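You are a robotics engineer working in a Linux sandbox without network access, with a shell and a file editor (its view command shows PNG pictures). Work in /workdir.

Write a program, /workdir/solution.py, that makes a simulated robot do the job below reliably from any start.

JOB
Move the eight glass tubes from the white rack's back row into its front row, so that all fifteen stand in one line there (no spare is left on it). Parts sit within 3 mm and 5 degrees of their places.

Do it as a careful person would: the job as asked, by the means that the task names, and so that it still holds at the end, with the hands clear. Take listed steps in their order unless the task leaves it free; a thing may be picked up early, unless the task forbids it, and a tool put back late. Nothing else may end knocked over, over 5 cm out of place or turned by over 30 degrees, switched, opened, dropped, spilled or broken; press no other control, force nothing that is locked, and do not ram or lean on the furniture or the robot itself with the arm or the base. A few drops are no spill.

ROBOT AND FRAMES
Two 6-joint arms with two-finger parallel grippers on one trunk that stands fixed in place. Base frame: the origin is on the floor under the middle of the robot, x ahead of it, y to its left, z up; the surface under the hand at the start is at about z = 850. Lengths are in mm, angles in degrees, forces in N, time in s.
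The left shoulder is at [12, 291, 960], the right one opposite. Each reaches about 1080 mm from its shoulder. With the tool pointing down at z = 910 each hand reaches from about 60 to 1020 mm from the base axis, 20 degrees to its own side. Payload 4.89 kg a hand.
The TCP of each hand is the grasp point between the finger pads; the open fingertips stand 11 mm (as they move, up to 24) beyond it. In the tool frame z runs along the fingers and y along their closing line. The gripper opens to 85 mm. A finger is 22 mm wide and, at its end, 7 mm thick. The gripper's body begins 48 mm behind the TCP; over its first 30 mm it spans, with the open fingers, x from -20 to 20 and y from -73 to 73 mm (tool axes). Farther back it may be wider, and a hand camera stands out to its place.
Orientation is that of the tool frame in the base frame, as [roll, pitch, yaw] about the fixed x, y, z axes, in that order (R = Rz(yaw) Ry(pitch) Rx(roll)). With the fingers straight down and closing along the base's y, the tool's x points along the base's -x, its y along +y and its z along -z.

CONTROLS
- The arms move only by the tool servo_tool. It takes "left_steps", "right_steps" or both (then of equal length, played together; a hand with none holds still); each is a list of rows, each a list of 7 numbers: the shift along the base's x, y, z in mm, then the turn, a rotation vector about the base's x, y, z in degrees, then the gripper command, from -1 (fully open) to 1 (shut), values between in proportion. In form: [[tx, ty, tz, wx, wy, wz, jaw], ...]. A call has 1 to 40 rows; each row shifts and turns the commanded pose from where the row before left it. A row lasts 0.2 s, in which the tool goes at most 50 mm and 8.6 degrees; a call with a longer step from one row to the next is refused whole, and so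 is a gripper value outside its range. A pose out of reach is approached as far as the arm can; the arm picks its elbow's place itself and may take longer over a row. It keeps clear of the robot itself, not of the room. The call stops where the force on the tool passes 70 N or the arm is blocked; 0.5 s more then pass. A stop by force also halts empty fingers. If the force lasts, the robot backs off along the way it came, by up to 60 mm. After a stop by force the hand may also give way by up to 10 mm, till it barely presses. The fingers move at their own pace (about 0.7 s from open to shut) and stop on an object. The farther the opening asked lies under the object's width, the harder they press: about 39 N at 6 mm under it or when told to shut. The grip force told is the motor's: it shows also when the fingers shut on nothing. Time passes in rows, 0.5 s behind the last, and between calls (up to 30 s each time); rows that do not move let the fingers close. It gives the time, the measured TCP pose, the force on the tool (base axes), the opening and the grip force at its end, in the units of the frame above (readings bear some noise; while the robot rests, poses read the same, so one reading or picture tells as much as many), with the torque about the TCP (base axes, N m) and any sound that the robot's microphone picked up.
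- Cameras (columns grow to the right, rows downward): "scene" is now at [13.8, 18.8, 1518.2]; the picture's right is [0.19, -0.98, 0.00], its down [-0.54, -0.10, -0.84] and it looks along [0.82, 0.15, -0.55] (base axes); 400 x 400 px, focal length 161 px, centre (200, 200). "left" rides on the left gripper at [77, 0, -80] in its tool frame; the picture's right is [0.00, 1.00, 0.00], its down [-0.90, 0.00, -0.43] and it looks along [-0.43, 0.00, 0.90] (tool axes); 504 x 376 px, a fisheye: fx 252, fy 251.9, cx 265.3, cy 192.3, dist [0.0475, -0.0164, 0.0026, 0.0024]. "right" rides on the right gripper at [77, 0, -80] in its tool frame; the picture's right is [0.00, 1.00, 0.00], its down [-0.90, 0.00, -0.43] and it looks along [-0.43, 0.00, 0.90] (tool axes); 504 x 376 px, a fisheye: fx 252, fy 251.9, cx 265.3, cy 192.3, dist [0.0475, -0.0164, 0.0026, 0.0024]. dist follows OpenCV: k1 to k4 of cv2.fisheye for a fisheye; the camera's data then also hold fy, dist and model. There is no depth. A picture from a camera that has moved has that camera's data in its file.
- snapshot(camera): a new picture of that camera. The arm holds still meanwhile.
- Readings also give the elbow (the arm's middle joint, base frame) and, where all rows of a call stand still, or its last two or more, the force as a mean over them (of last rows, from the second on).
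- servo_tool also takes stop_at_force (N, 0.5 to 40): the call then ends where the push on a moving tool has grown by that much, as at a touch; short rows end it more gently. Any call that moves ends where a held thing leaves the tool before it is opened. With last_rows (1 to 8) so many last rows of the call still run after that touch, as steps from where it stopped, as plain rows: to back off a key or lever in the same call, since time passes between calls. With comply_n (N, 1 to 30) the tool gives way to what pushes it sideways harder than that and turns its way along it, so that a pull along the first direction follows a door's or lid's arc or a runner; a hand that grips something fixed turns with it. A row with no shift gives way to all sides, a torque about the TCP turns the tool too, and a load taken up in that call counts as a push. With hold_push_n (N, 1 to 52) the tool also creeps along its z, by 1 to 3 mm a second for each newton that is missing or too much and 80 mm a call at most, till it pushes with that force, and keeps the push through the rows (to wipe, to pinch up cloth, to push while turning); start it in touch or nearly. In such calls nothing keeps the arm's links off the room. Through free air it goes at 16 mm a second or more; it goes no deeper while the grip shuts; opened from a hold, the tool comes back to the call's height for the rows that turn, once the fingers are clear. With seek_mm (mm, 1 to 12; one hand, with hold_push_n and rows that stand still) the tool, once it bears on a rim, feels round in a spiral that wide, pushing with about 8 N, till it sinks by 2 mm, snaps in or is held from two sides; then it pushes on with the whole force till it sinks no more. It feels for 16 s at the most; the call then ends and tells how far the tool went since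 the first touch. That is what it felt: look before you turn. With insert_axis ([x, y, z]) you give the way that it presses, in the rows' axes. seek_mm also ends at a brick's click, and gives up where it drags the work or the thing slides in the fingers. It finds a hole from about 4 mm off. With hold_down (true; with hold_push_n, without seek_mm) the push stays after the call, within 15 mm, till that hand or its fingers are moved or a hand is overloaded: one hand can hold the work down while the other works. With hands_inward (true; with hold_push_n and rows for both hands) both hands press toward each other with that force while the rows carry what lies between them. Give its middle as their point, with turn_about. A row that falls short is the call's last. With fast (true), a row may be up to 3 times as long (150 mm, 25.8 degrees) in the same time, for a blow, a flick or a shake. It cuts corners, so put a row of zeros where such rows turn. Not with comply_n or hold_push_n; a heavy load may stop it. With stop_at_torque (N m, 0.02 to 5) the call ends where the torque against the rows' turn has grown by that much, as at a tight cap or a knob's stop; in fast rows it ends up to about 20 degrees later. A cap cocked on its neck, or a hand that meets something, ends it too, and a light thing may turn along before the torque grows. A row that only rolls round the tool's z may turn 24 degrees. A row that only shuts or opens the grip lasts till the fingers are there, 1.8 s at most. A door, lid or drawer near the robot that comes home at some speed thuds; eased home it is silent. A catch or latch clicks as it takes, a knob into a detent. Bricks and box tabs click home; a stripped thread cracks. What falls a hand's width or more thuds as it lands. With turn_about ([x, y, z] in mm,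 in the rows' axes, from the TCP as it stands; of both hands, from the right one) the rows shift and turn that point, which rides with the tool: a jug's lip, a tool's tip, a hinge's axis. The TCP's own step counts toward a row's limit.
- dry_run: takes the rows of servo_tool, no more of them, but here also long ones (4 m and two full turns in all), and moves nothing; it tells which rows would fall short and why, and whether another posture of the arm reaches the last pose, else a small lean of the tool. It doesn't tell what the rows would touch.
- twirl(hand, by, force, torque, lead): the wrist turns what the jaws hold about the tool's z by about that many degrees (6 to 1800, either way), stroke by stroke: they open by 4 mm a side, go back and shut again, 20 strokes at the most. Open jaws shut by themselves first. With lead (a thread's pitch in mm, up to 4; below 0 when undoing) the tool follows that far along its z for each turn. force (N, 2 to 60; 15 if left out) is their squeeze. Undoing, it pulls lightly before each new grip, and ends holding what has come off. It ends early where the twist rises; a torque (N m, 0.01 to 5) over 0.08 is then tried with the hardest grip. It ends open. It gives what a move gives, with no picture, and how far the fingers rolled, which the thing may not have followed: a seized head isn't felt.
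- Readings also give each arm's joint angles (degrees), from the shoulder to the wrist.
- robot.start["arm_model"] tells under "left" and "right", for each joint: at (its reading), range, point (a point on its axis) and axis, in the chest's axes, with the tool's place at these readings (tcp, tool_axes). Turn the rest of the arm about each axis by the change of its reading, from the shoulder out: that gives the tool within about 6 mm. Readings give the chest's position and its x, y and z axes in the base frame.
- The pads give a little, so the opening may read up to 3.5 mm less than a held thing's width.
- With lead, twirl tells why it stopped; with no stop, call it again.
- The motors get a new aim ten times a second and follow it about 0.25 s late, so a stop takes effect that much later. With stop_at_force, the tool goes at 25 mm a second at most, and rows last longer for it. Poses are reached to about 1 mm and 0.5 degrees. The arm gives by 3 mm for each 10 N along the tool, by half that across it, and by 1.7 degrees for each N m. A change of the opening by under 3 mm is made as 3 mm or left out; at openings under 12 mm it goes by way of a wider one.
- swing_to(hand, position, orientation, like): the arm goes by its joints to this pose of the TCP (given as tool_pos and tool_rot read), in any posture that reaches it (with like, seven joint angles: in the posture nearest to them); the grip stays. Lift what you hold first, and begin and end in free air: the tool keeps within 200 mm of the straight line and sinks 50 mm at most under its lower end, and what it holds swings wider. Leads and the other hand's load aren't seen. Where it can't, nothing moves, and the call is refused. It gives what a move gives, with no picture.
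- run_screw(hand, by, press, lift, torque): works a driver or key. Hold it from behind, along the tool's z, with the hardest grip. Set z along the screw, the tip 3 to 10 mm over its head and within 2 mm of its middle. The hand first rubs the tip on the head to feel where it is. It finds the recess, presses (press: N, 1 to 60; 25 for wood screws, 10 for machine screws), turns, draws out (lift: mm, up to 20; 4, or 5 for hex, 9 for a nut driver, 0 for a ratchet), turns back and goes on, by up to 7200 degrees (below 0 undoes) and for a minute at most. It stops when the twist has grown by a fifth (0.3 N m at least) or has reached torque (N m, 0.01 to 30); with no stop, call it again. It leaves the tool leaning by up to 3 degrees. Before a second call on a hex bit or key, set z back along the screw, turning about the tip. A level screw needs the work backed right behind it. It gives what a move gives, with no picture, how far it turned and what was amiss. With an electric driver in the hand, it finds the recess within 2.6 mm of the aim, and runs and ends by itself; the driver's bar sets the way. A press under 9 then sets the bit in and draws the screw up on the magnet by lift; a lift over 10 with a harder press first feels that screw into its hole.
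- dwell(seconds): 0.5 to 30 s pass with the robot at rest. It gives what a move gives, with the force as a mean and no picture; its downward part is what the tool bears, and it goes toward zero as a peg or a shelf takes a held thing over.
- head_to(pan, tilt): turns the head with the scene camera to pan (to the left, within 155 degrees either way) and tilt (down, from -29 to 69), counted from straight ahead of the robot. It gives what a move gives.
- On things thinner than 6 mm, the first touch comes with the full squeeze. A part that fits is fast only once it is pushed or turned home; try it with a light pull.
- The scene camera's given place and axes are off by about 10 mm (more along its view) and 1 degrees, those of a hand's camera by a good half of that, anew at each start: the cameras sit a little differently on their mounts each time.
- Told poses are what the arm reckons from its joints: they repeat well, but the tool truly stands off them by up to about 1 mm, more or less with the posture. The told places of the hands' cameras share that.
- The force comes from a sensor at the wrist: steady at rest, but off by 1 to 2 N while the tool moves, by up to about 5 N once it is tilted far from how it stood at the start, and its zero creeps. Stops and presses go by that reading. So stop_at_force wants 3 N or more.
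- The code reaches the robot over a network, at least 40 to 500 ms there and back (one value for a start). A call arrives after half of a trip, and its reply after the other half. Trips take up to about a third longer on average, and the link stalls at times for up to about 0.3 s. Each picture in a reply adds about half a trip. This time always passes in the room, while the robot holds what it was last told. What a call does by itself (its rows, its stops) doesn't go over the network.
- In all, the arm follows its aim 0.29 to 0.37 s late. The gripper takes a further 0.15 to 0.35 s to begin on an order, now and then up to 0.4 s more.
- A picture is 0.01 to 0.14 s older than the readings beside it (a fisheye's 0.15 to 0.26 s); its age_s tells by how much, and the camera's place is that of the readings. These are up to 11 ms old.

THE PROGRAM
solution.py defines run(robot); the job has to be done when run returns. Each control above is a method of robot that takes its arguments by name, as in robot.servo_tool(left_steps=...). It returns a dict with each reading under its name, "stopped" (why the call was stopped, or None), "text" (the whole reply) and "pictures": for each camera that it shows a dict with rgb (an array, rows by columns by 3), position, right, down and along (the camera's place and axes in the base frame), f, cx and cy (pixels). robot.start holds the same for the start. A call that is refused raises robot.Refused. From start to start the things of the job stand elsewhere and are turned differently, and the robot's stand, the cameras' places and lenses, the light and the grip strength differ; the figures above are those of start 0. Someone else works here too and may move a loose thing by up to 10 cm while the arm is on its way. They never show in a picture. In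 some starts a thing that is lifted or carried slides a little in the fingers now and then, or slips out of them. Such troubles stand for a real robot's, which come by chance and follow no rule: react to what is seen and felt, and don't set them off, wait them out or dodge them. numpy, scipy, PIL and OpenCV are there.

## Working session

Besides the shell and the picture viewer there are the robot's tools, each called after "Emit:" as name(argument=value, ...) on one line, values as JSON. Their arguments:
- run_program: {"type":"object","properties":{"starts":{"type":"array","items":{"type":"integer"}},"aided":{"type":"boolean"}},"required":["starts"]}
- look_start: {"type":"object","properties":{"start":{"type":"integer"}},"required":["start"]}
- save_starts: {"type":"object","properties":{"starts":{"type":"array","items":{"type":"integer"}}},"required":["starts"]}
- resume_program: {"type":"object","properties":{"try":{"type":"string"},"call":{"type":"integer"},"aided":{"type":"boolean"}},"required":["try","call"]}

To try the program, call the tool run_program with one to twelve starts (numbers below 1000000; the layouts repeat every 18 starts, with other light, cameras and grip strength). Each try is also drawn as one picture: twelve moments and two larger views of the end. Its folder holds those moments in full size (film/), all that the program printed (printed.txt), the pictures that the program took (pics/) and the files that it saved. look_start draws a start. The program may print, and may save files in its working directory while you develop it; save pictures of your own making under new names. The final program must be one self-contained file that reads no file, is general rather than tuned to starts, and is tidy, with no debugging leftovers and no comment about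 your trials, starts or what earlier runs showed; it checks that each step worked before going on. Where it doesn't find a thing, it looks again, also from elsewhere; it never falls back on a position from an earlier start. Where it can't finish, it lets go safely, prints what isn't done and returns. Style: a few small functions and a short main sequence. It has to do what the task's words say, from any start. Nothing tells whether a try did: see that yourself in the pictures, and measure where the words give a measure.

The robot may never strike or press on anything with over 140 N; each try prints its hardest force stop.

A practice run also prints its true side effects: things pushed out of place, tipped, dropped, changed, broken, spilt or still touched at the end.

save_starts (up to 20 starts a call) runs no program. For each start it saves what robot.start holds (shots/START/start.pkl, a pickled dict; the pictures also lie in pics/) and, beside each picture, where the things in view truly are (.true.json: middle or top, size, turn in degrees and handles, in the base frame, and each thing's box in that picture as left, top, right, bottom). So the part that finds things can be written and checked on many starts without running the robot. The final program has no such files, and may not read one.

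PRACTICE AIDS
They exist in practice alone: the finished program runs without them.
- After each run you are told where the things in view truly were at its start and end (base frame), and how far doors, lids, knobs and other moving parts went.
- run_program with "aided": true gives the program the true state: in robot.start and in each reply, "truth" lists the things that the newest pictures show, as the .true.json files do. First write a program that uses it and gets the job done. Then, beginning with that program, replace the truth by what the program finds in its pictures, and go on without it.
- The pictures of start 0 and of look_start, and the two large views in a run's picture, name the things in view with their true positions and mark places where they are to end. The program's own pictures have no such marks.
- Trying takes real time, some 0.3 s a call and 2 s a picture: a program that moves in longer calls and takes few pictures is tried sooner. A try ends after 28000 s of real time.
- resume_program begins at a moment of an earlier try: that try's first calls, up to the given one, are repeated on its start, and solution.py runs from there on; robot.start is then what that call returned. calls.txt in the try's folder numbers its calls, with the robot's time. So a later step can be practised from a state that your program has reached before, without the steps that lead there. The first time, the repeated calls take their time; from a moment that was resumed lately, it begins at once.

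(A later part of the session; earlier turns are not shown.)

Emit:
run_program(starts=[0], aided=true)

```text
start 0: the program ran to its end; ended at 31 s after 23 calls; force stops 0; side effects: none; picture: runs/003_start0/film.png
truly, at the start (base frame, mm): glass test tube middle [797.0, 6.0, 937.0], turned -90.0 degrees; glass test tube middle [797.0, -9.0, 937.0], turned -90.0 degrees; glass test tube middle [797.0, -24.0, 937.0], turned -90.0 degrees; glass test tube middle [797.0, -39.0, 937.0], turned -90.0 degrees; glass test tube middle [797.0, -54.0, 937.0], turned -90.0 degrees; glass test tube middle [797.0, -70.0, 937.0], turned -90.0 degrees; glass test tube middle [732.0, -131.0, 937.0], turned -90.0 degrees; glass test tube middle [732.0, -146.0, 937.0], turned -90.0 degrees; glass test tube middle [732.0, -161.0, 937.0], turned -90.0 degrees; glass test tube middle [732.0, -176.0, 937.0], turned -90.0 degrees; glass test tube middle [732.0, -192.0, 937.0], turned -90.0 degrees; glass test tube middle [732.0, -206.0, 937.0], turned -90.0 degrees; glass test tube middle [783.0, 432.0, 905.0], turned -113.0 degrees; glass test tube middle [762.0, 385.0, 905.0], turned -113.0 degrees; white test tube rack middle [764.0, -91.0, 908.0], turned -90.0 degrees; blank tube middle [719.0, 347.0, 905.0], turned -113.0 degrees
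truly, at the end (base frame, mm): glass test tube middle [789.0, -3.0, 937.0], turned -95.0 degrees; glass test tube middle [789.0, -18.0, 937.0], turned -107.0 degrees; glass test tube middle [789.0, -33.0, 937.0], turned -88.0 degrees; glass test tube middle [789.0, -48.0, 937.0], turned -89.0 degrees; glass test tube middle [789.0, -64.0, 937.0], turned -89.0 degrees; glass test tube middle [789.0, -79.0, 937.0], turned -89.0 degrees; glass test tube middle [790.0, -94.0, 937.0], turned -89.0 degrees; glass test tube middle [790.0, -109.0, 937.0], turned -90.0 degrees; glass test tube middle [725.0, -125.0, 937.0], turned -89.0 degrees; glass test tube middle [725.0, -140.0, 937.0], turned -89.0 degrees; glass test tube middle [725.0, -155.0, 937.0], turned -89.0 degrees; glass test tube middle [726.0, -171.0, 937.0], turned -89.0 degrees; glass test tube middle [726.0, -186.0, 937.0], turned -90.0 degrees; glass test tube middle [726.0, -201.0, 937.0], turned -89.0 degrees; glass test tube middle [727.0, -216.0, 937.0], turned -89.0 degrees; glass test tube middle [783.0, 432.0, 905.0], turned -113.0 degrees
<class 'list'>
t: 1.9
left_tool_pos: [499.6, 300.6, 1150.3]
left_tool_rot: [-179.8, 0.1, -180.0]
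left_wrist_force: [0.0, 0.0, 0.2]
left_torque: [0.02, -0.01, 0.01]
left_gripper_width: 85.1
left_finger_force: 0.0
left_joint angles: [-2.0, -7.7, 0.0, 96.1, 88.5, 89.8, -2.0]
left_elbow: [3.0, 411.0, 1381.0]
right_tool_pos: [529.8, -295.8, 1137.1]
right_tool_rot: [180.0, -0.1, 180.0]
right_wrist_force: [0.2, -0.1, -0.3]
right_torque: [0.02, 0.02, 0.0]
right_gripper_width: 85.1
right_finger_force: 0.1
right_joint angles: [-1.2, -3.3, 0.0, 94.1, 90.7, 90.0, -1.2]
right_elbow: [34.9, -412.0, 1383.8]
left joints allow a turn about the tool's z of: [170.0, -170.0]
chest position: [-0.0, 0.0, 960.0]
chest axes: [[1.0, 0.0001, 0.0], [-0.0001, 1.0, -0.0001], [0.0, 0.0001, 1.0]]
head pan, tilt: [10.7, 33.3] []
taken
['right']
taken
['right']
taken
['right']
taken
['right']
taken
['right']
taken
['right']
taken
['right']
taken
['right']
taken
['right']
taken
['right']
```

View /workdir/runs/003_start0/film.png

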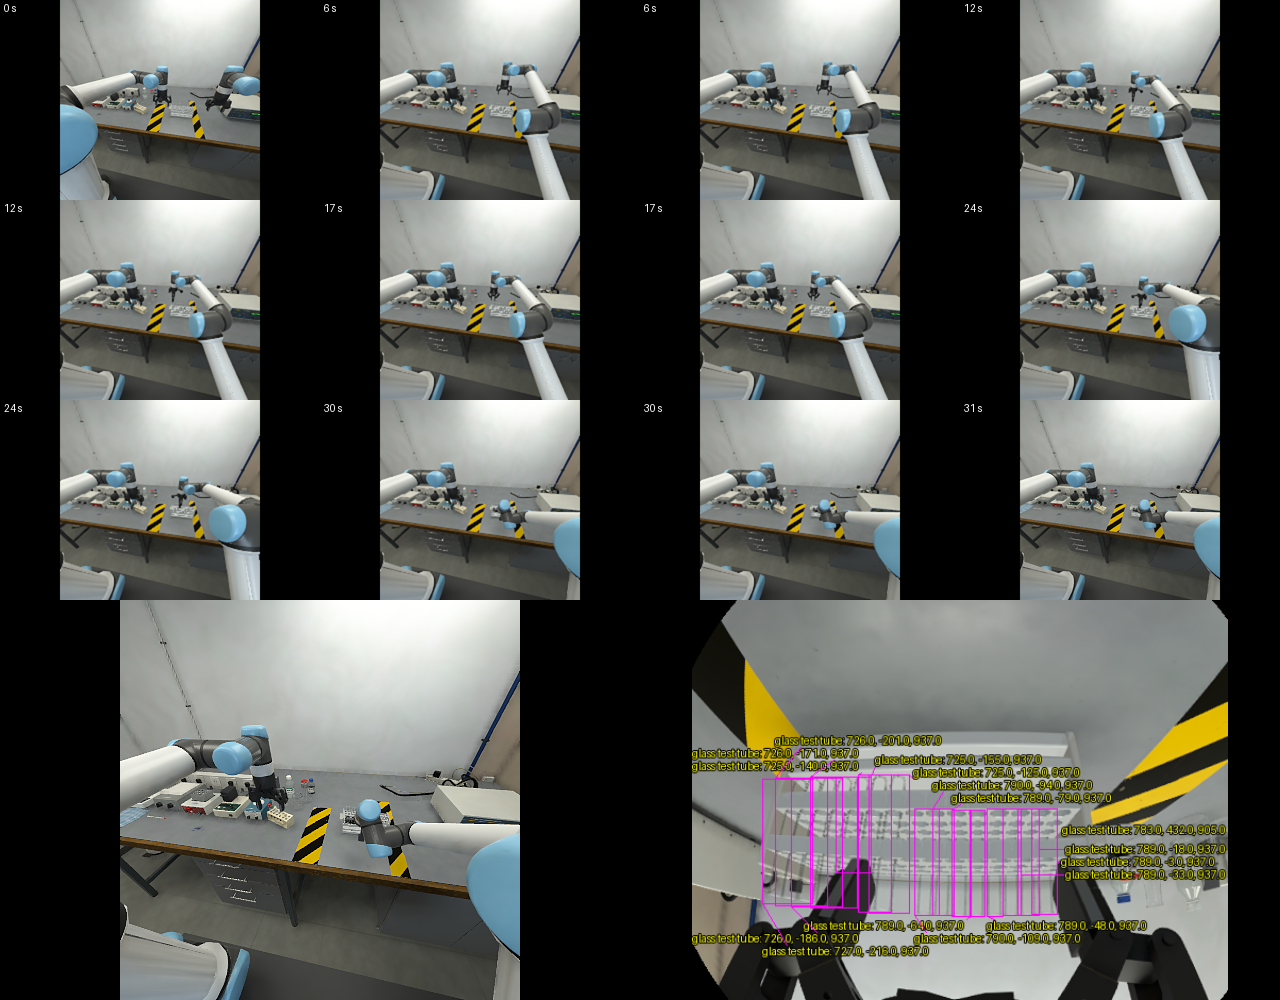

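```bash
cd /workdir; ls -R runs/003_start0 | head -80; cat runs/003_start0/calls.txt | cut -c1-200
```

```text
runs/003_start0:
calls.txt
film
film.png
log.pkl
pics
printed.txt
solution.py

runs/003_start0/film:
00_0s.png
01_6s.png
02_6s.png
03_12s.png
04_12s.png
05_17s.png
06_17s.png
07_24s.png
08_24s.png
09_30s.png
10_30s.png
11_31s.png

runs/003_start0/pics:
000_left.json
000_left.png
000_right.json
000_right.png
000_scene.json
000_scene.png
003_right.json
003_right.png
006_right.json
006_right.png
008_right.json
008_right.png
010_right.json
010_right.png
013_right.json
013_right.png
015_right.json
015_right.png
019_right.json
019_right.png
021_right.json
021_right.png
024_right.json
024_right.png
028_right.json
028_right.png
1 1.9 s servo_tool
2 4.3 s servo_tool
3 4.4 s snapshot
4 5.8 s servo_tool
5 5.9 s snapshot
6 7.3 s servo_tool
7 7.4 s snapshot
8 8.7 s servo_tool
9 8.8 s snapshot
10 12.0 s servo_tool
11 12.2 s snapshot
12 13.8 s servo_tool
13 14.0 s snapshot
14 17.2 s servo_tool
15 20.4 s servo_tool
16 20.5 s snapshot
17 21.5 s servo_tool
18 21.7 s snapshot
19 24.0 s servo_tool
20 24.1 s snapshot
21 28.3 s servo_tool
22 30.3 s servo_tool
23 30.5 s snapshot
```

```bash
cd /workdir; cat > dev/mont.py <<'E'
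import sys
from PIL import Image
def mont(files,out='m.png',cols=2,scale=2,crop=None):
    ims=[Image.open(f).convert('RGB') if isinstance(f,str) else Image.fromarray(f) for f in files]
    if crop: ims=[i.crop(crop) for i in ims]
    w,h=ims[0].size; w=int(w*scale);h=int(h*scale)
    W=Image.new('RGB',(cols*w,-(-len(ims)//cols)*h))
    for k,i in enumerate(ims): W.paste(i.resize((w,h),Image.BICUBIC),(k%cols*w,k//cols*h))
    W.save(out)
if __name__=='__main__':
    mont(sys.argv[4:],sys.argv[1],int(sys.argv[2]),float(sys.argv[3]))
E
P=runs/003_start0/pics; python3 dev/mont.py m.png 2 1.8 $P/003_right.png $P/006_right.png $P/008_right.png $P/010_right.png; python3 dev/mont.py m2.png 3 1.3 $P/013_right.png $P/015_right.png $P/019_right.png $P/021_right.png $P/024_right.png $P/028_right.png
python3 -c "
import pickle
for r in pickle.load(open('runs/003_start0/log.pkl','rb')):
    print(r.keys()); print([t['centre'] for t in r['truth'] if 'rack' in t['name']], [t['centre'] for t in r['truth']][:2])
"
```

```text
dict_keys(['stopped', 'text', 'taken', 'truth', 'pictures'])
[] [[797.0, 6.0, 937.0], [797.0, -9.0, 937.0]]
dict_keys(['stopped', 'text', 'taken', 'truth', 'pictures'])
[] [[797.0, 6.0, 937.0], [797.0, -9.0, 937.0]]
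dict_keys(['stopped', 'text', 'taken', 'truth', 'pictures'])
[] [[797.0, 6.0, 937.0], [797.0, -9.0, 937.0]]
dict_keys(['stopped', 'text', 'taken', 'truth', 'pictures'])
[] [[797.0, 6.0, 937.0], [797.0, -9.0, 937.0]]
dict_keys(['stopped', 'text', 'taken', 'truth', 'pictures'])
[] [[797.0, 6.0, 937.0], [797.0, -9.0, 937.0]]
dict_keys(['stopped', 'text', 'taken', 'truth', 'pictures'])
[] [[797.0, 6.0, 937.0], [797.0, -9.0, 937.0]]
dict_keys(['stopped', 'text', 'taken', 'truth', 'pictures'])
[] [[797.0, 6.0, 937.0], [797.0, -9.0, 937.0]]
dict_keys(['stopped', 'text', 'taken', 'truth', 'pictures'])
[] [[797.0, 6.0, 937.0], [797.0, -9.0, 937.0]]
dict_keys(['stopped', 'text', 'taken', 'truth', 'pictures'])
[] [[789.0, -3.0, 937.0], [789.0, -18.0, 937.0]]
dict_keys(['stopped', 'text', 'taken', 'truth', 'pictures'])
[] [[789.0, -3.0, 937.0], [789.0, -18.0, 937.0]]
```

View /workdir/m.png

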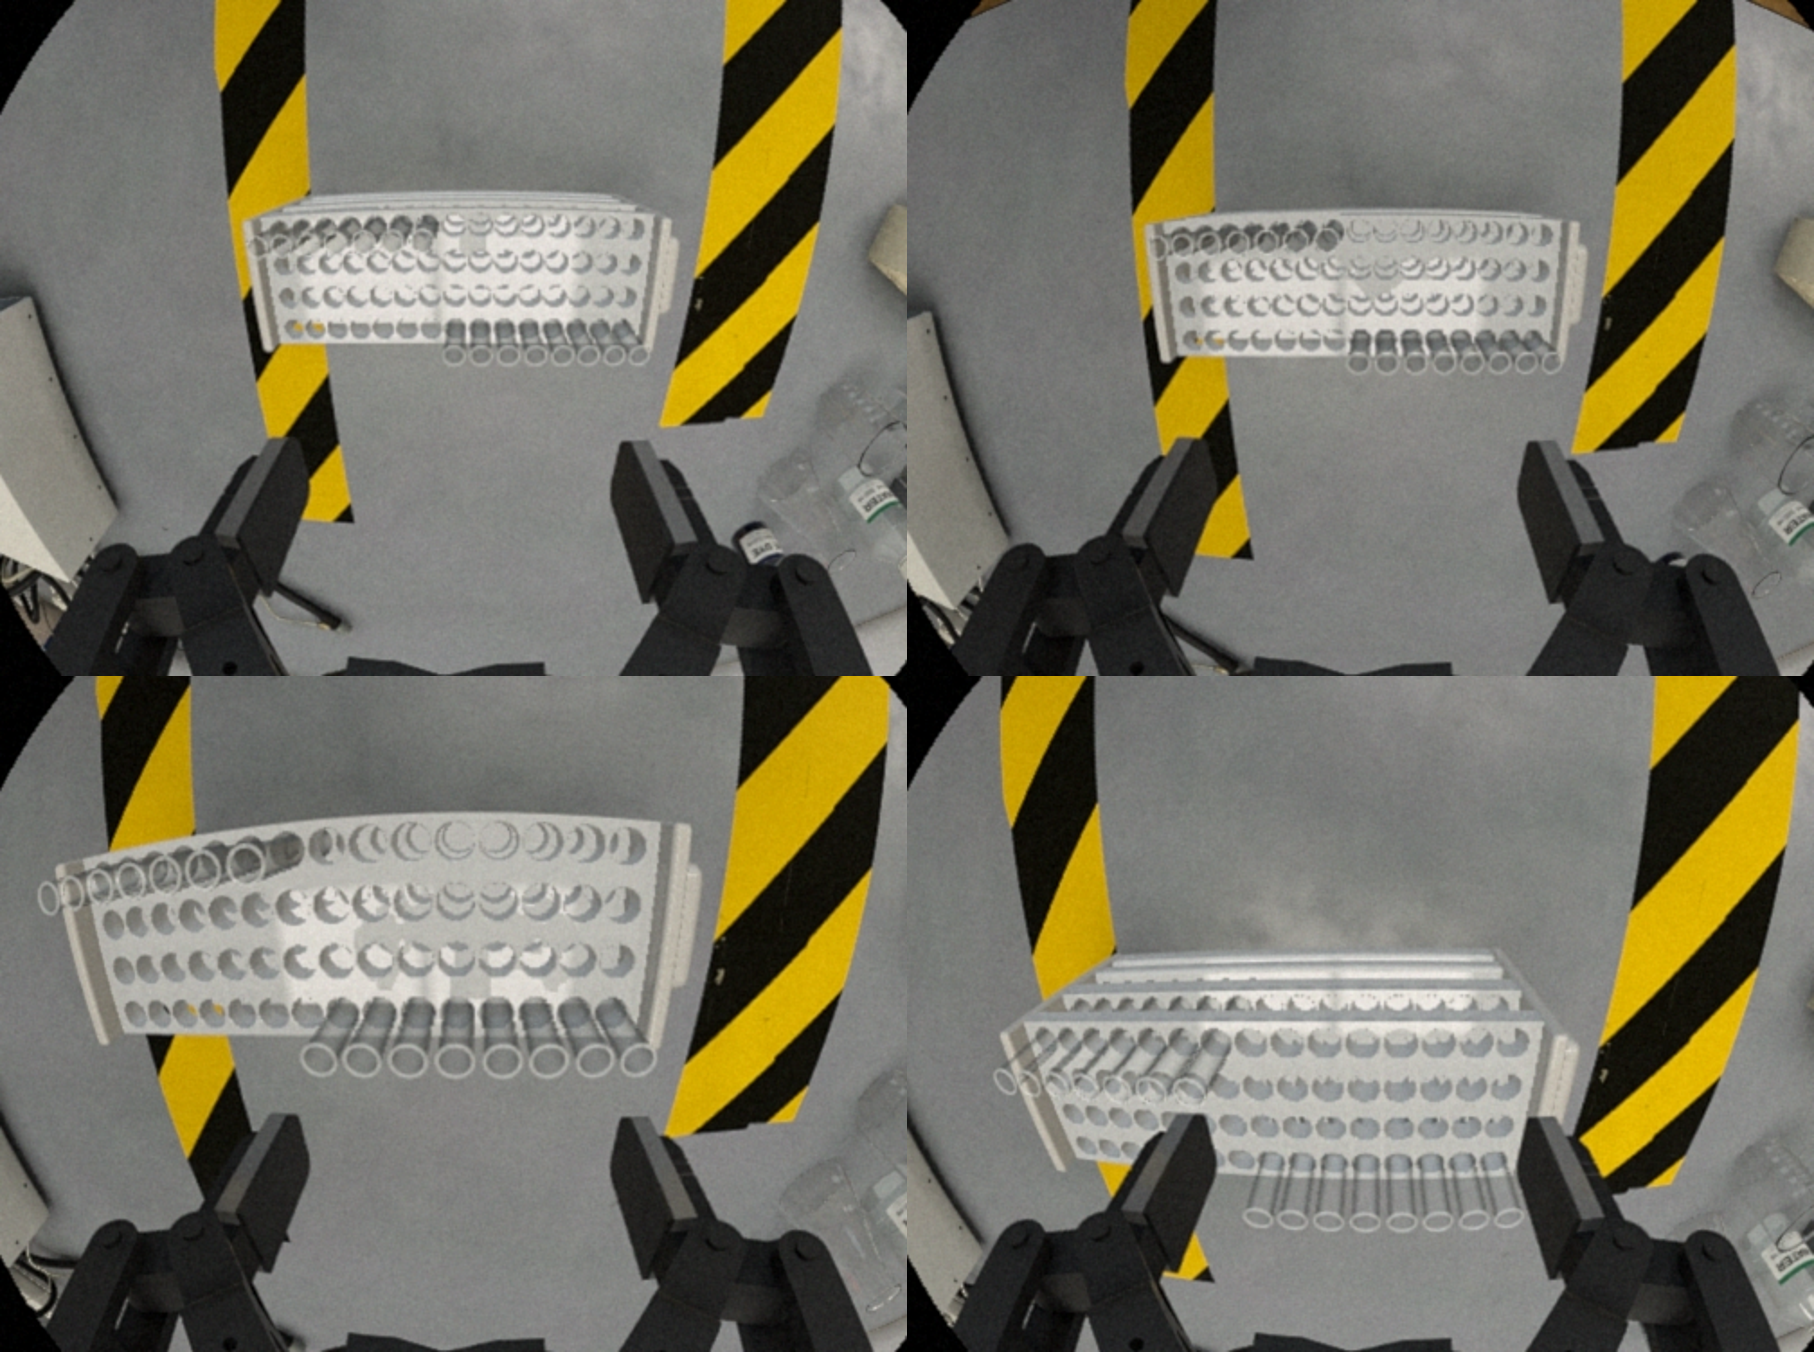

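View /workdir/m2.png

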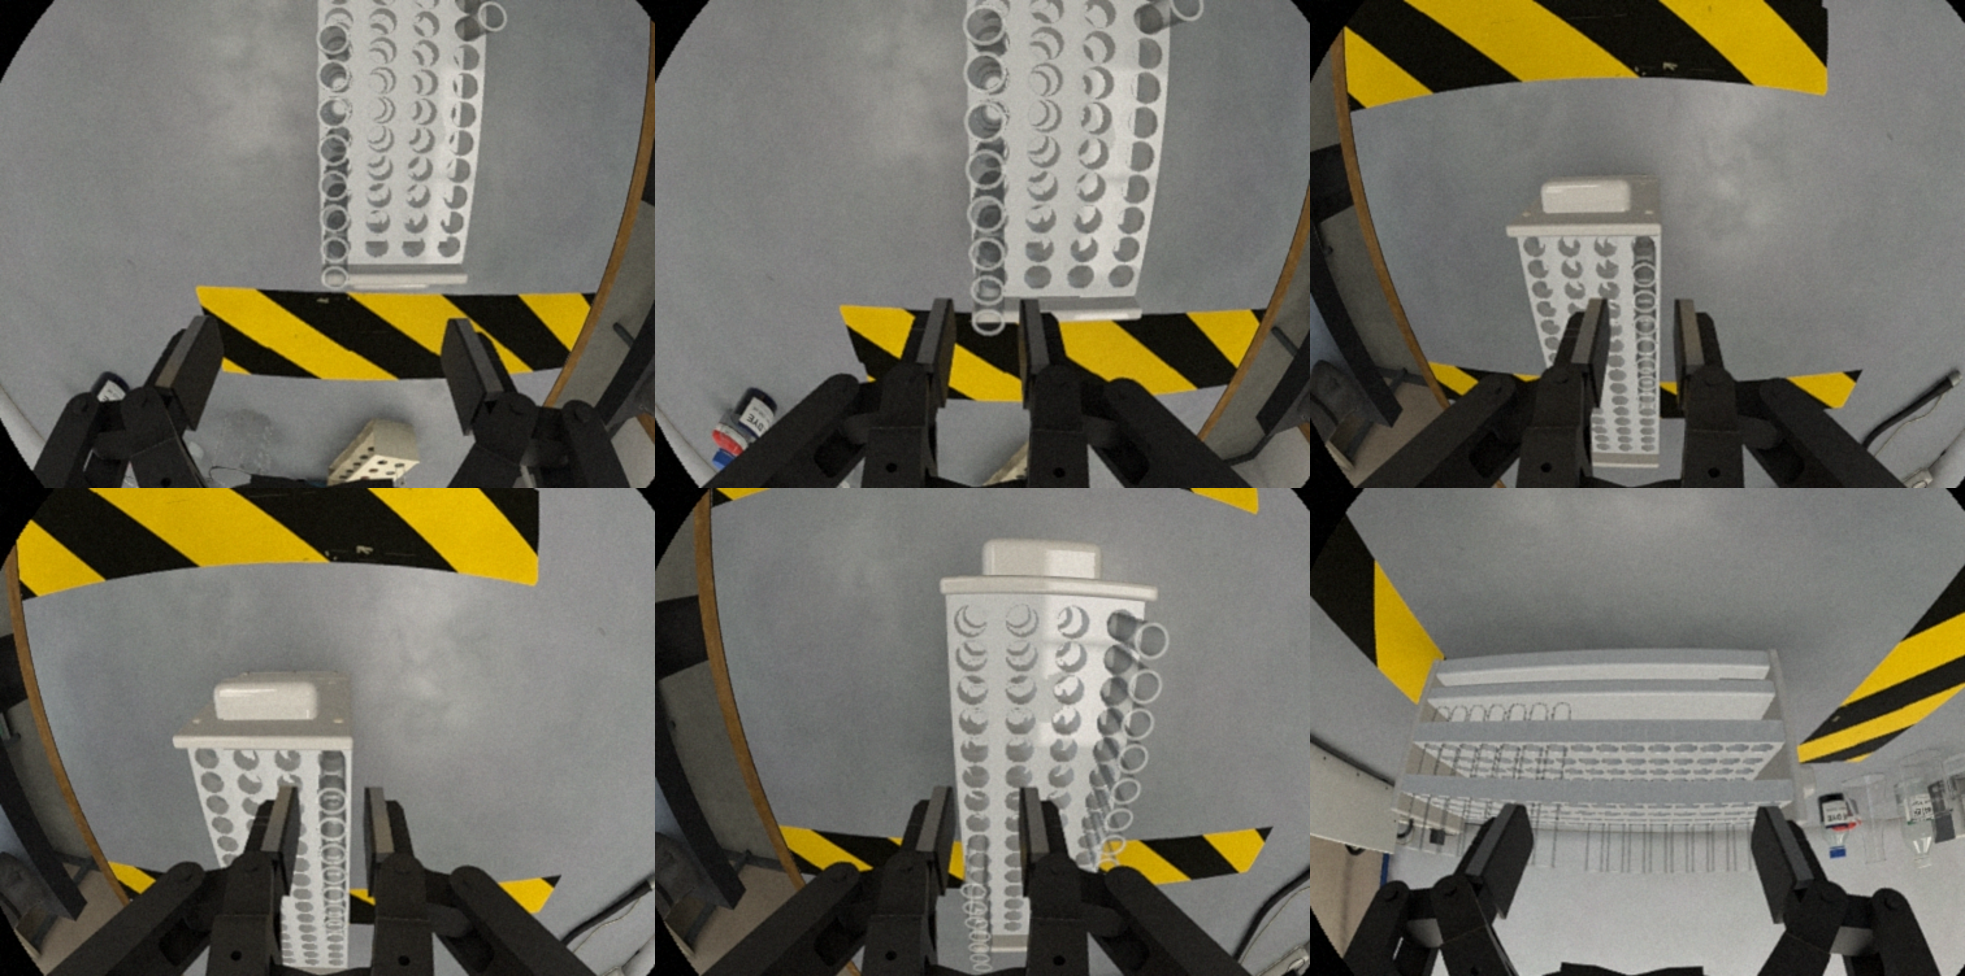

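```bash
cd /workdir; cat > dev/cam.py <<'E'
import numpy as np, cv2, pickle
from scipy.spatial.transform import Rotation as Rot
def project(pic,X,mount=np.zeros(6)):
    R=np.array([pic['right'],pic['down'],pic['along']],float)
    p=(np.asarray(X,float)-pic['position'])@R.T-mount[:3]
    p=p@Rot.from_rotvec(np.radians(mount[3:6])).as_matrix()
    if 'dist' not in pic:
        return np.stack([pic['f']*p[...,0]/p[...,2]+pic['cx'],pic['f']*p[...,1]/p[...,2]+pic['cy']],-1)
    r=np.hypot(p[...,0],p[...,1])+1e-9; th=np.arctan2(r,p[...,2]); k=pic['dist']; t2=th*th
    s=th*(1+t2*(k[0]+t2*(k[1]+t2*(k[2]+t2*k[3]))))/r
    return np.stack([pic['f']*s*p[...,0]+pic['cx'],pic['fy']*s*p[...,1]+pic['cy']],-1)
def rectify(pic,c,z,half=(70,150),res=0.25,mount=np.zeros(6)):
    xs=c[0]+np.arange(half[0],-half[0],-res); ys=c[1]+np.arange(half[1],-half[1],-res)
    X=np.stack(np.broadcast_arrays(xs[:,None],ys[None,:],z),-1)
    uv=project(pic,X,mount).astype(np.float32)
    return cv2.remap(np.ascontiguousarray(pic['rgb']),uv[...,0],uv[...,1],cv2.INTER_CUBIC)
E
python3 -c "
import sys; sys.path.insert(0,'dev')
from cam import *; from mont import mont
log=pickle.load(open('runs/003_start0/log.pkl','rb'))
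print(log[0]['taken']); print(log[0]['truth'][:3]); print({k:v for k,v in log[0]['pictures']['right'].items() if k!='rgb'})
mont([rectify(l['pictures']['right'],(764,-91),953,res=0.33) for l in log[:8]],cols=2,scale=1)
"
```

```text
[{'name': 'glass test tube', 'centre': [797.0, 6.0, 937.0], 'size': [12.0, 12.0, 100.0], 'yaw': -90.0, 'tilt': 1, 'foot_top_z': [887.0, 988.0]}, {'name': 'glass test tube', 'centre': [797.0, -9.0, 937.0], 'size': [12.0, 12.0, 100.0], 'yaw': -90.0, 'tilt': 1, 'foot_top_z': [887.0, 988.0]}, {'name': 'glass test tube', 'centre': [797.0, -24.0, 937.0], 'size': [12.0, 12.0, 100.0], 'yaw': -90.0, 'tilt': 1, 'foot_top_z': [887.0, 988.0]}]
{'position': array([ 686.3,  -91.2, 1209.1]), 'right': array([ 0.001 ,  1.    , -0.0014]), 'down': array([ 9.037e-01, -3.000e-04,  4.283e-01]), 'along': array([ 0.4283, -0.0017, -0.9036]), 'f': 252.0, 'cx': 265.3, 'cy': 192.3, 'fy': 251.9, 'dist': array([ 0.0475, -0.0164,  0.0026,  0.0024]), 'model': 'fisheye', 'age_s': 0.202}
```

View /workdir/m.png

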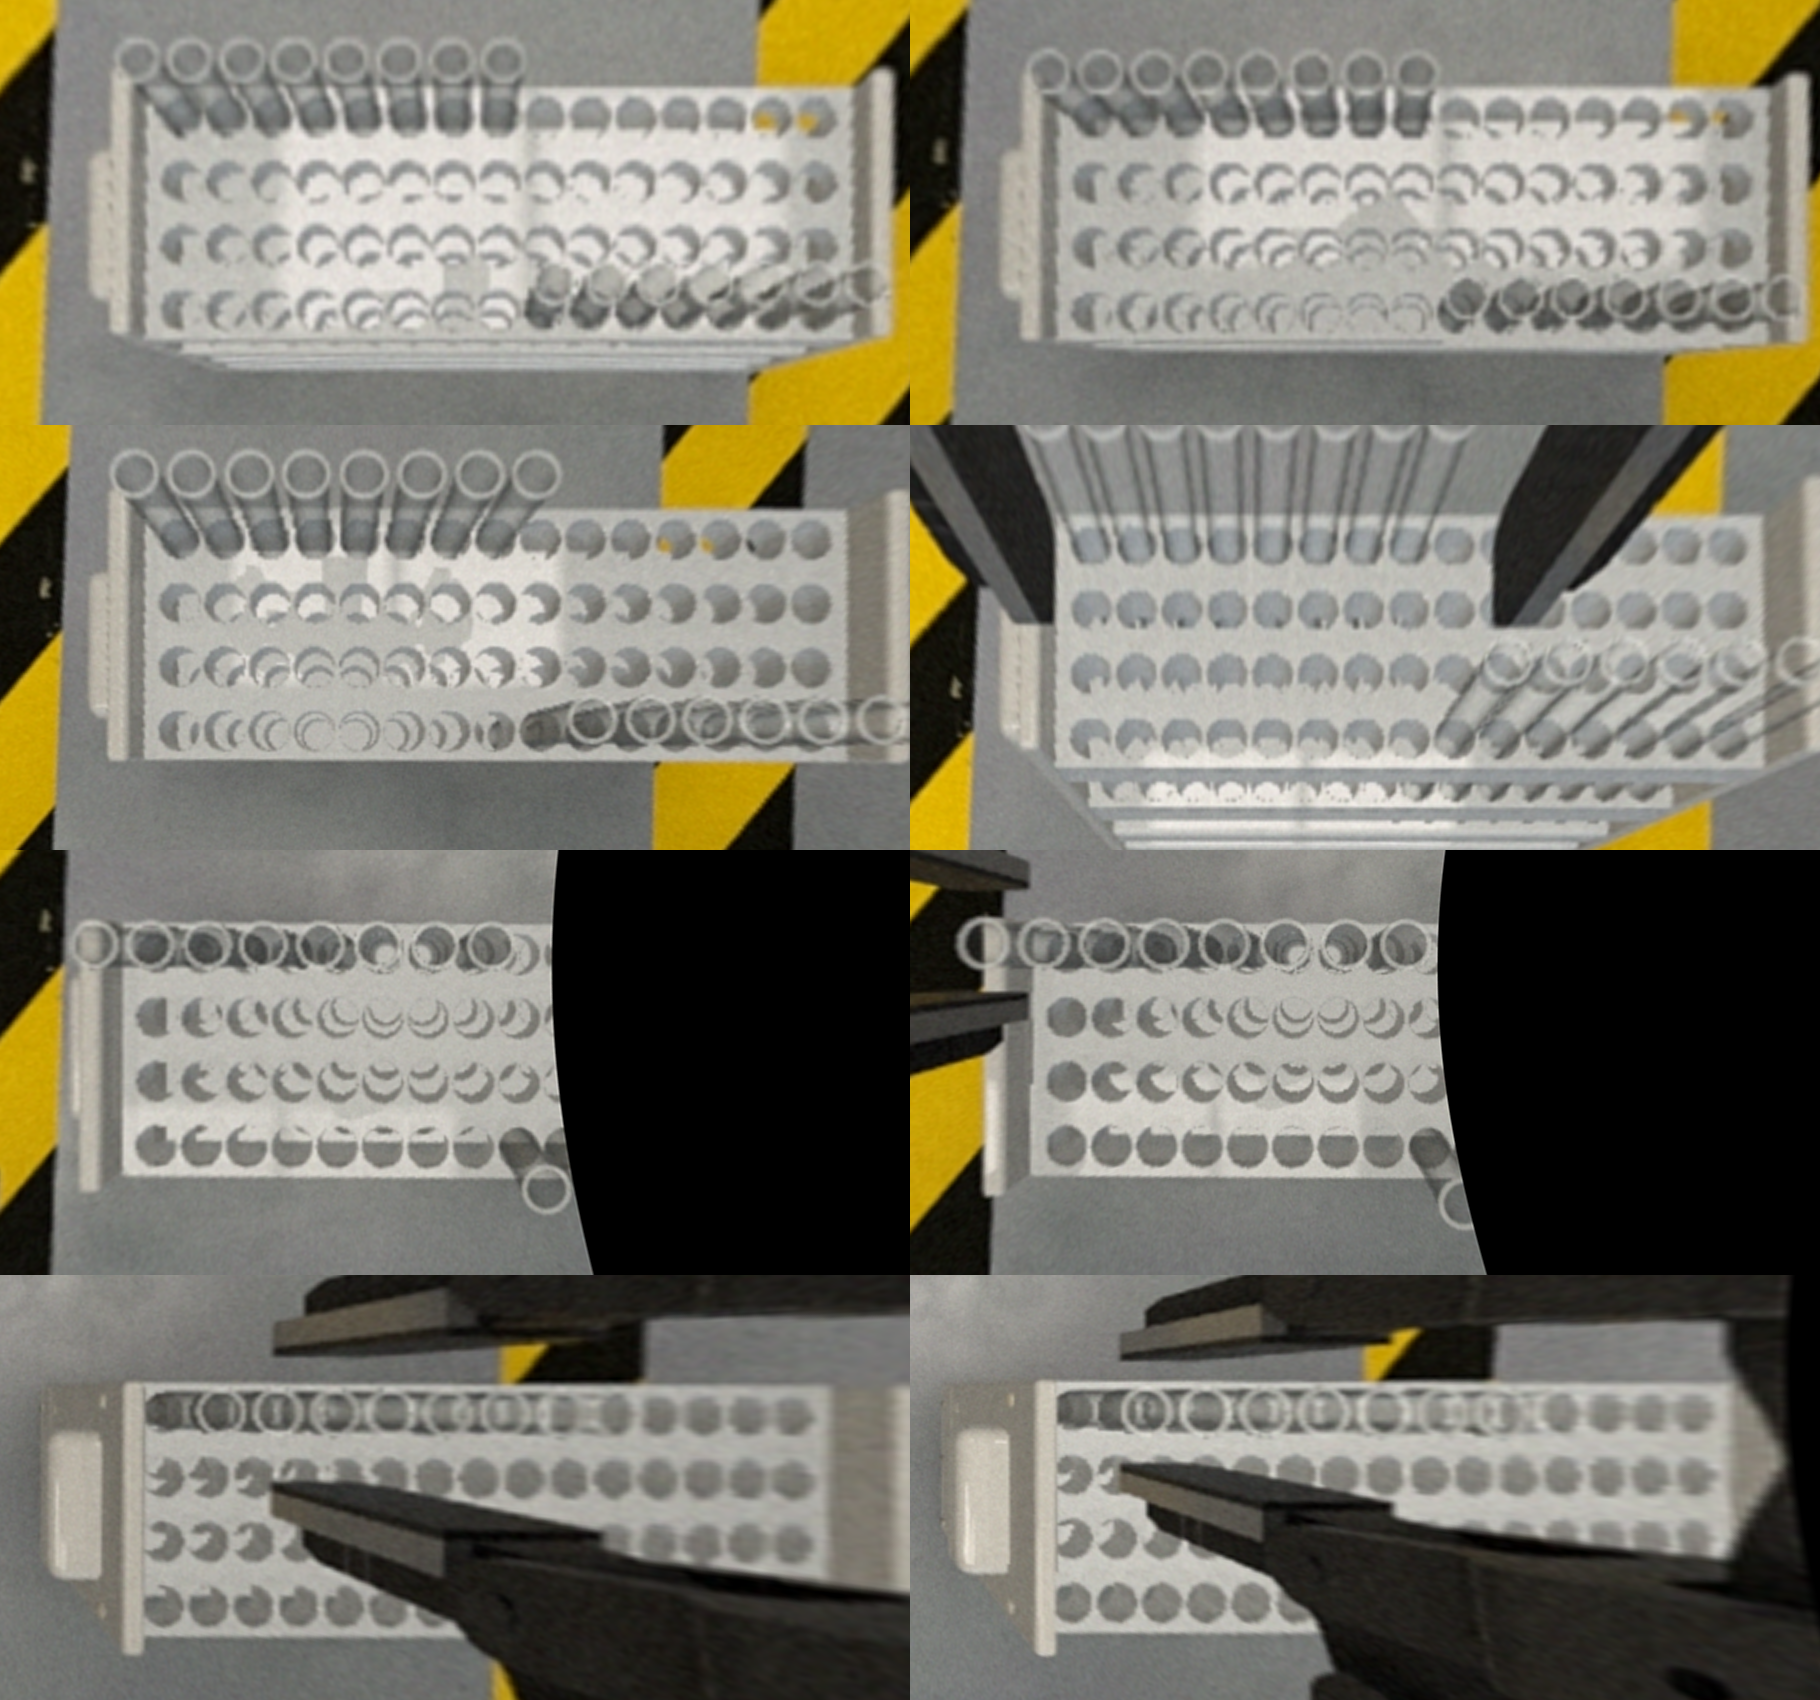

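```bash
cd /workdir; cat >> dev/cam.py <<'E'
from scipy.ndimage import map_coordinates, gaussian_filter
from scipy.optimize import least_squares
def rays(pic,uv,mount=np.zeros(6)):
    x=(uv[...,0]-pic['cx'])/pic['f']; y=(uv[...,1]-pic['cy'])/pic['fy']; td=np.hypot(x,y)+1e-12; k=pic['dist']; th=td.copy()
    for _ in range(6):
        t2=th*th; th=td/(1+t2*(k[0]+t2*(k[1]+t2*(k[2]+t2*k[3]))))
    d=np.stack([np.sin(th)*x/td,np.sin(th)*y/td,np.cos(th)],-1)
    R=np.array([pic['right'],pic['down'],pic['along']],float)
    return pic['position']+mount[:3]@R, d@Rot.from_rotvec(np.radians(mount[3:6])).as_matrix().T@R
def gray(pic):
    if 'g' not in pic: pic['g']=gaussian_filter(pic['rgb'].astype(np.float32).mean(2),0.5)
    return pic['g']
def samp(pic,X,mount):
    uv=project(pic,X,mount)
    return map_coordinates(gray(pic),[uv[...,1],uv[...,0]],order=1,cval=np.nan)
E
cat > dev/ba0.py <<'E'
import sys; sys.path.insert(0,'dev')
from cam import *; from mont import mont
log=pickle.load(open('runs/003_start0/log.pkl','rb'))[:8]
P=[l['pictures']['right'] for l in log]
def holes(x,y,yaw,pu,pv):
    i,j=np.meshgrid(np.arange(15)-7,np.arange(4)-1.5)
    a=np.radians(yaw); u=np.array([np.sin(a),-np.cos(a)]); v=np.array([np.cos(a),np.sin(a)])
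    return (np.array([x,y])+i[...,None]*pu*u+j[...,None]*pv*v).reshape(-1,2)
ang=np.arange(24)*np.pi/12; N=np.stack([np.cos(ang),np.sin(ang)],-1)
def ring(H,r,z):
    X=H[:,None,None,:]+N[None,:,None,:]*np.asarray(r)[None,None,:,None]
    return np.concatenate([X,np.full(X.shape[:-1]+(1,),z)],-1)
q=np.r_[np.zeros(6),764.5,-100,0,953,15.2,21.67,6.5]
def edges(p,q,off,w):
    H=holes(*q[6:9],*q[10:12])+off; rr=q[12]+np.linspace(-w,w,13)
    X=ring(H,rr,q[9]); I=samp(p,X,q[:6]); G=np.nan_to_num(I[...,2:]-I[...,:-2])
    k=G[...,1:-1].argmax(-1)+1; a,b,c=[np.take_along_axis(G,(k+d)[...,None],-1)[...,0] for d in(-1,0,1)]
    ok=(b>a)&(b>c)&(b>4); s=0.5*(a-c)/(a-2*b+c-1e-9)
    r=rr[1+k]+s*(rr[1]-rr[0]); h,n=np.nonzero(ok)
    Xe=np.c_[H[h]+N[n]*r[ok][:,None],np.full(len(h),q[9])]
    return project(p,Xe,q[:6]),h,np.minimum(b[ok]/15,1)
offs=[]
for p in P:
    H=holes(*q[6:9],*q[10:12]); best=[]
    for dx in np.arange(-8,8.1,1):
        for dy in np.arange(-7,7.1,1):
            I=samp(p,ring(H+[dx,dy],[5.7,7.3],953),q[:6]); best.append((np.nanmean(np.clip(I[...,1]-I[...,0],-20,20)),dx,dy))
    print(max(best)); offs.append(np.array(max(best)[1:]))
for it in range(5):
    E=[edges(p,q,o if it==0 else 0,2.0 if it<2 else 1.5) for p,o in zip(P,offs)]
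    def res(q):
        H=holes(*q[6:9],*q[10:12]); out=[]
        for p,(uv,h,w) in zip(P,E):
            C,d=rays(p,uv,q[:6]); X=C+d*((q[9]-C[2])/d[:,2])[:,None]
            out.append(w*(np.linalg.norm(X[:,:2]-H[h],axis=1)-q[12]))
        return np.concatenate(out+[q[:3]/4*.3,q[3:6]/.5*.3])
    s=least_squares(res,q,loss='soft_l1',f_scale=0.2); q=s.x; print(np.round(q,2),np.median(abs(s.fun)),len(s.fun))
ims=[]
for p in P:
    im=rectify(p,q[6:8],q[9],res=0.33,mount=q[:6]).copy()
    for h in holes(*q[6:9],*q[10:12]):
        cv2.circle(im,(int((q[7]+150-h[1])/.33*16),int((q[6]+70-h[0])/.33*16)),int(q[12]/.33*16),(255,0,0),1,cv2.LINE_AA,4)
    ims.append(im)
mont(ims,scale=1)
mont([rectify(p,q[6:8],988,res=0.33,mount=q[:6]) for p in P],'m2.png',scale=1)
np.save('q0.npy',q)
E
python3 dev/ba0.py
```

```text
(np.float32(12.663539), np.float64(-1.0), np.float64(-6.0))
(np.float32(12.669022), np.float64(-1.0), np.float64(-7.0))
(np.float32(10.203017), np.float64(0.0), np.float64(-4.0))
(np.float32(13.633684), np.float64(-2.0), np.float64(-6.0))
(np.float32(12.763611), np.float64(3.0), np.float64(2.0))
(np.float32(13.938255), np.float64(3.0), np.float64(2.0))
(np.float32(7.9033594), np.float64(-8.0), np.float64(0.0))
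(np.float32(5.5678763), np.float64(-7.0), np.float64(1.0))
[ 3.9200e+00  9.3000e-01 -9.9300e+00 -3.2000e-01  4.9000e-01 -5.8000e-01
  7.6310e+02 -1.0050e+02  5.5000e-01  9.5974e+02  1.5250e+01  2.1720e+01
  6.7700e+00] 0.29999075795559627 7355
[ 4.0900e+00  1.0100e+00 -1.0590e+01 -3.7000e-01  4.5000e-01 -6.4000e-01
  7.6317e+02 -1.0044e+02  5.9000e-01  9.6038e+02  1.5220e+01  2.1660e+01
  6.7900e+00] 0.29548623127453705 8174
[ 4.1200e+00  1.0900e+00 -1.0980e+01 -4.1000e-01  4.4000e-01 -6.8000e-01
  7.6326e+02 -1.0047e+02  6.4000e-01  9.6076e+02  1.5220e+01  2.1660e+01
  6.8000e+00] 0.24480814806693818 7611
[ 4.1300e+00  1.0600e+00 -1.1070e+01 -4.2000e-01  4.3000e-01 -7.0000e-01
  7.6330e+02 -1.0048e+02  6.6000e-01  9.6082e+02  1.5220e+01  2.1660e+01
  6.8000e+00] 0.2463940927391354 7626
[ 4.1300e+00  1.0600e+00 -1.1150e+01 -4.4000e-01  4.3000e-01 -7.1000e-01
  7.6333e+02 -1.0049e+02  6.8000e-01  9.6090e+02  1.5220e+01  2.1660e+01
  6.8000e+00] 0.2466187322819442 7609
```

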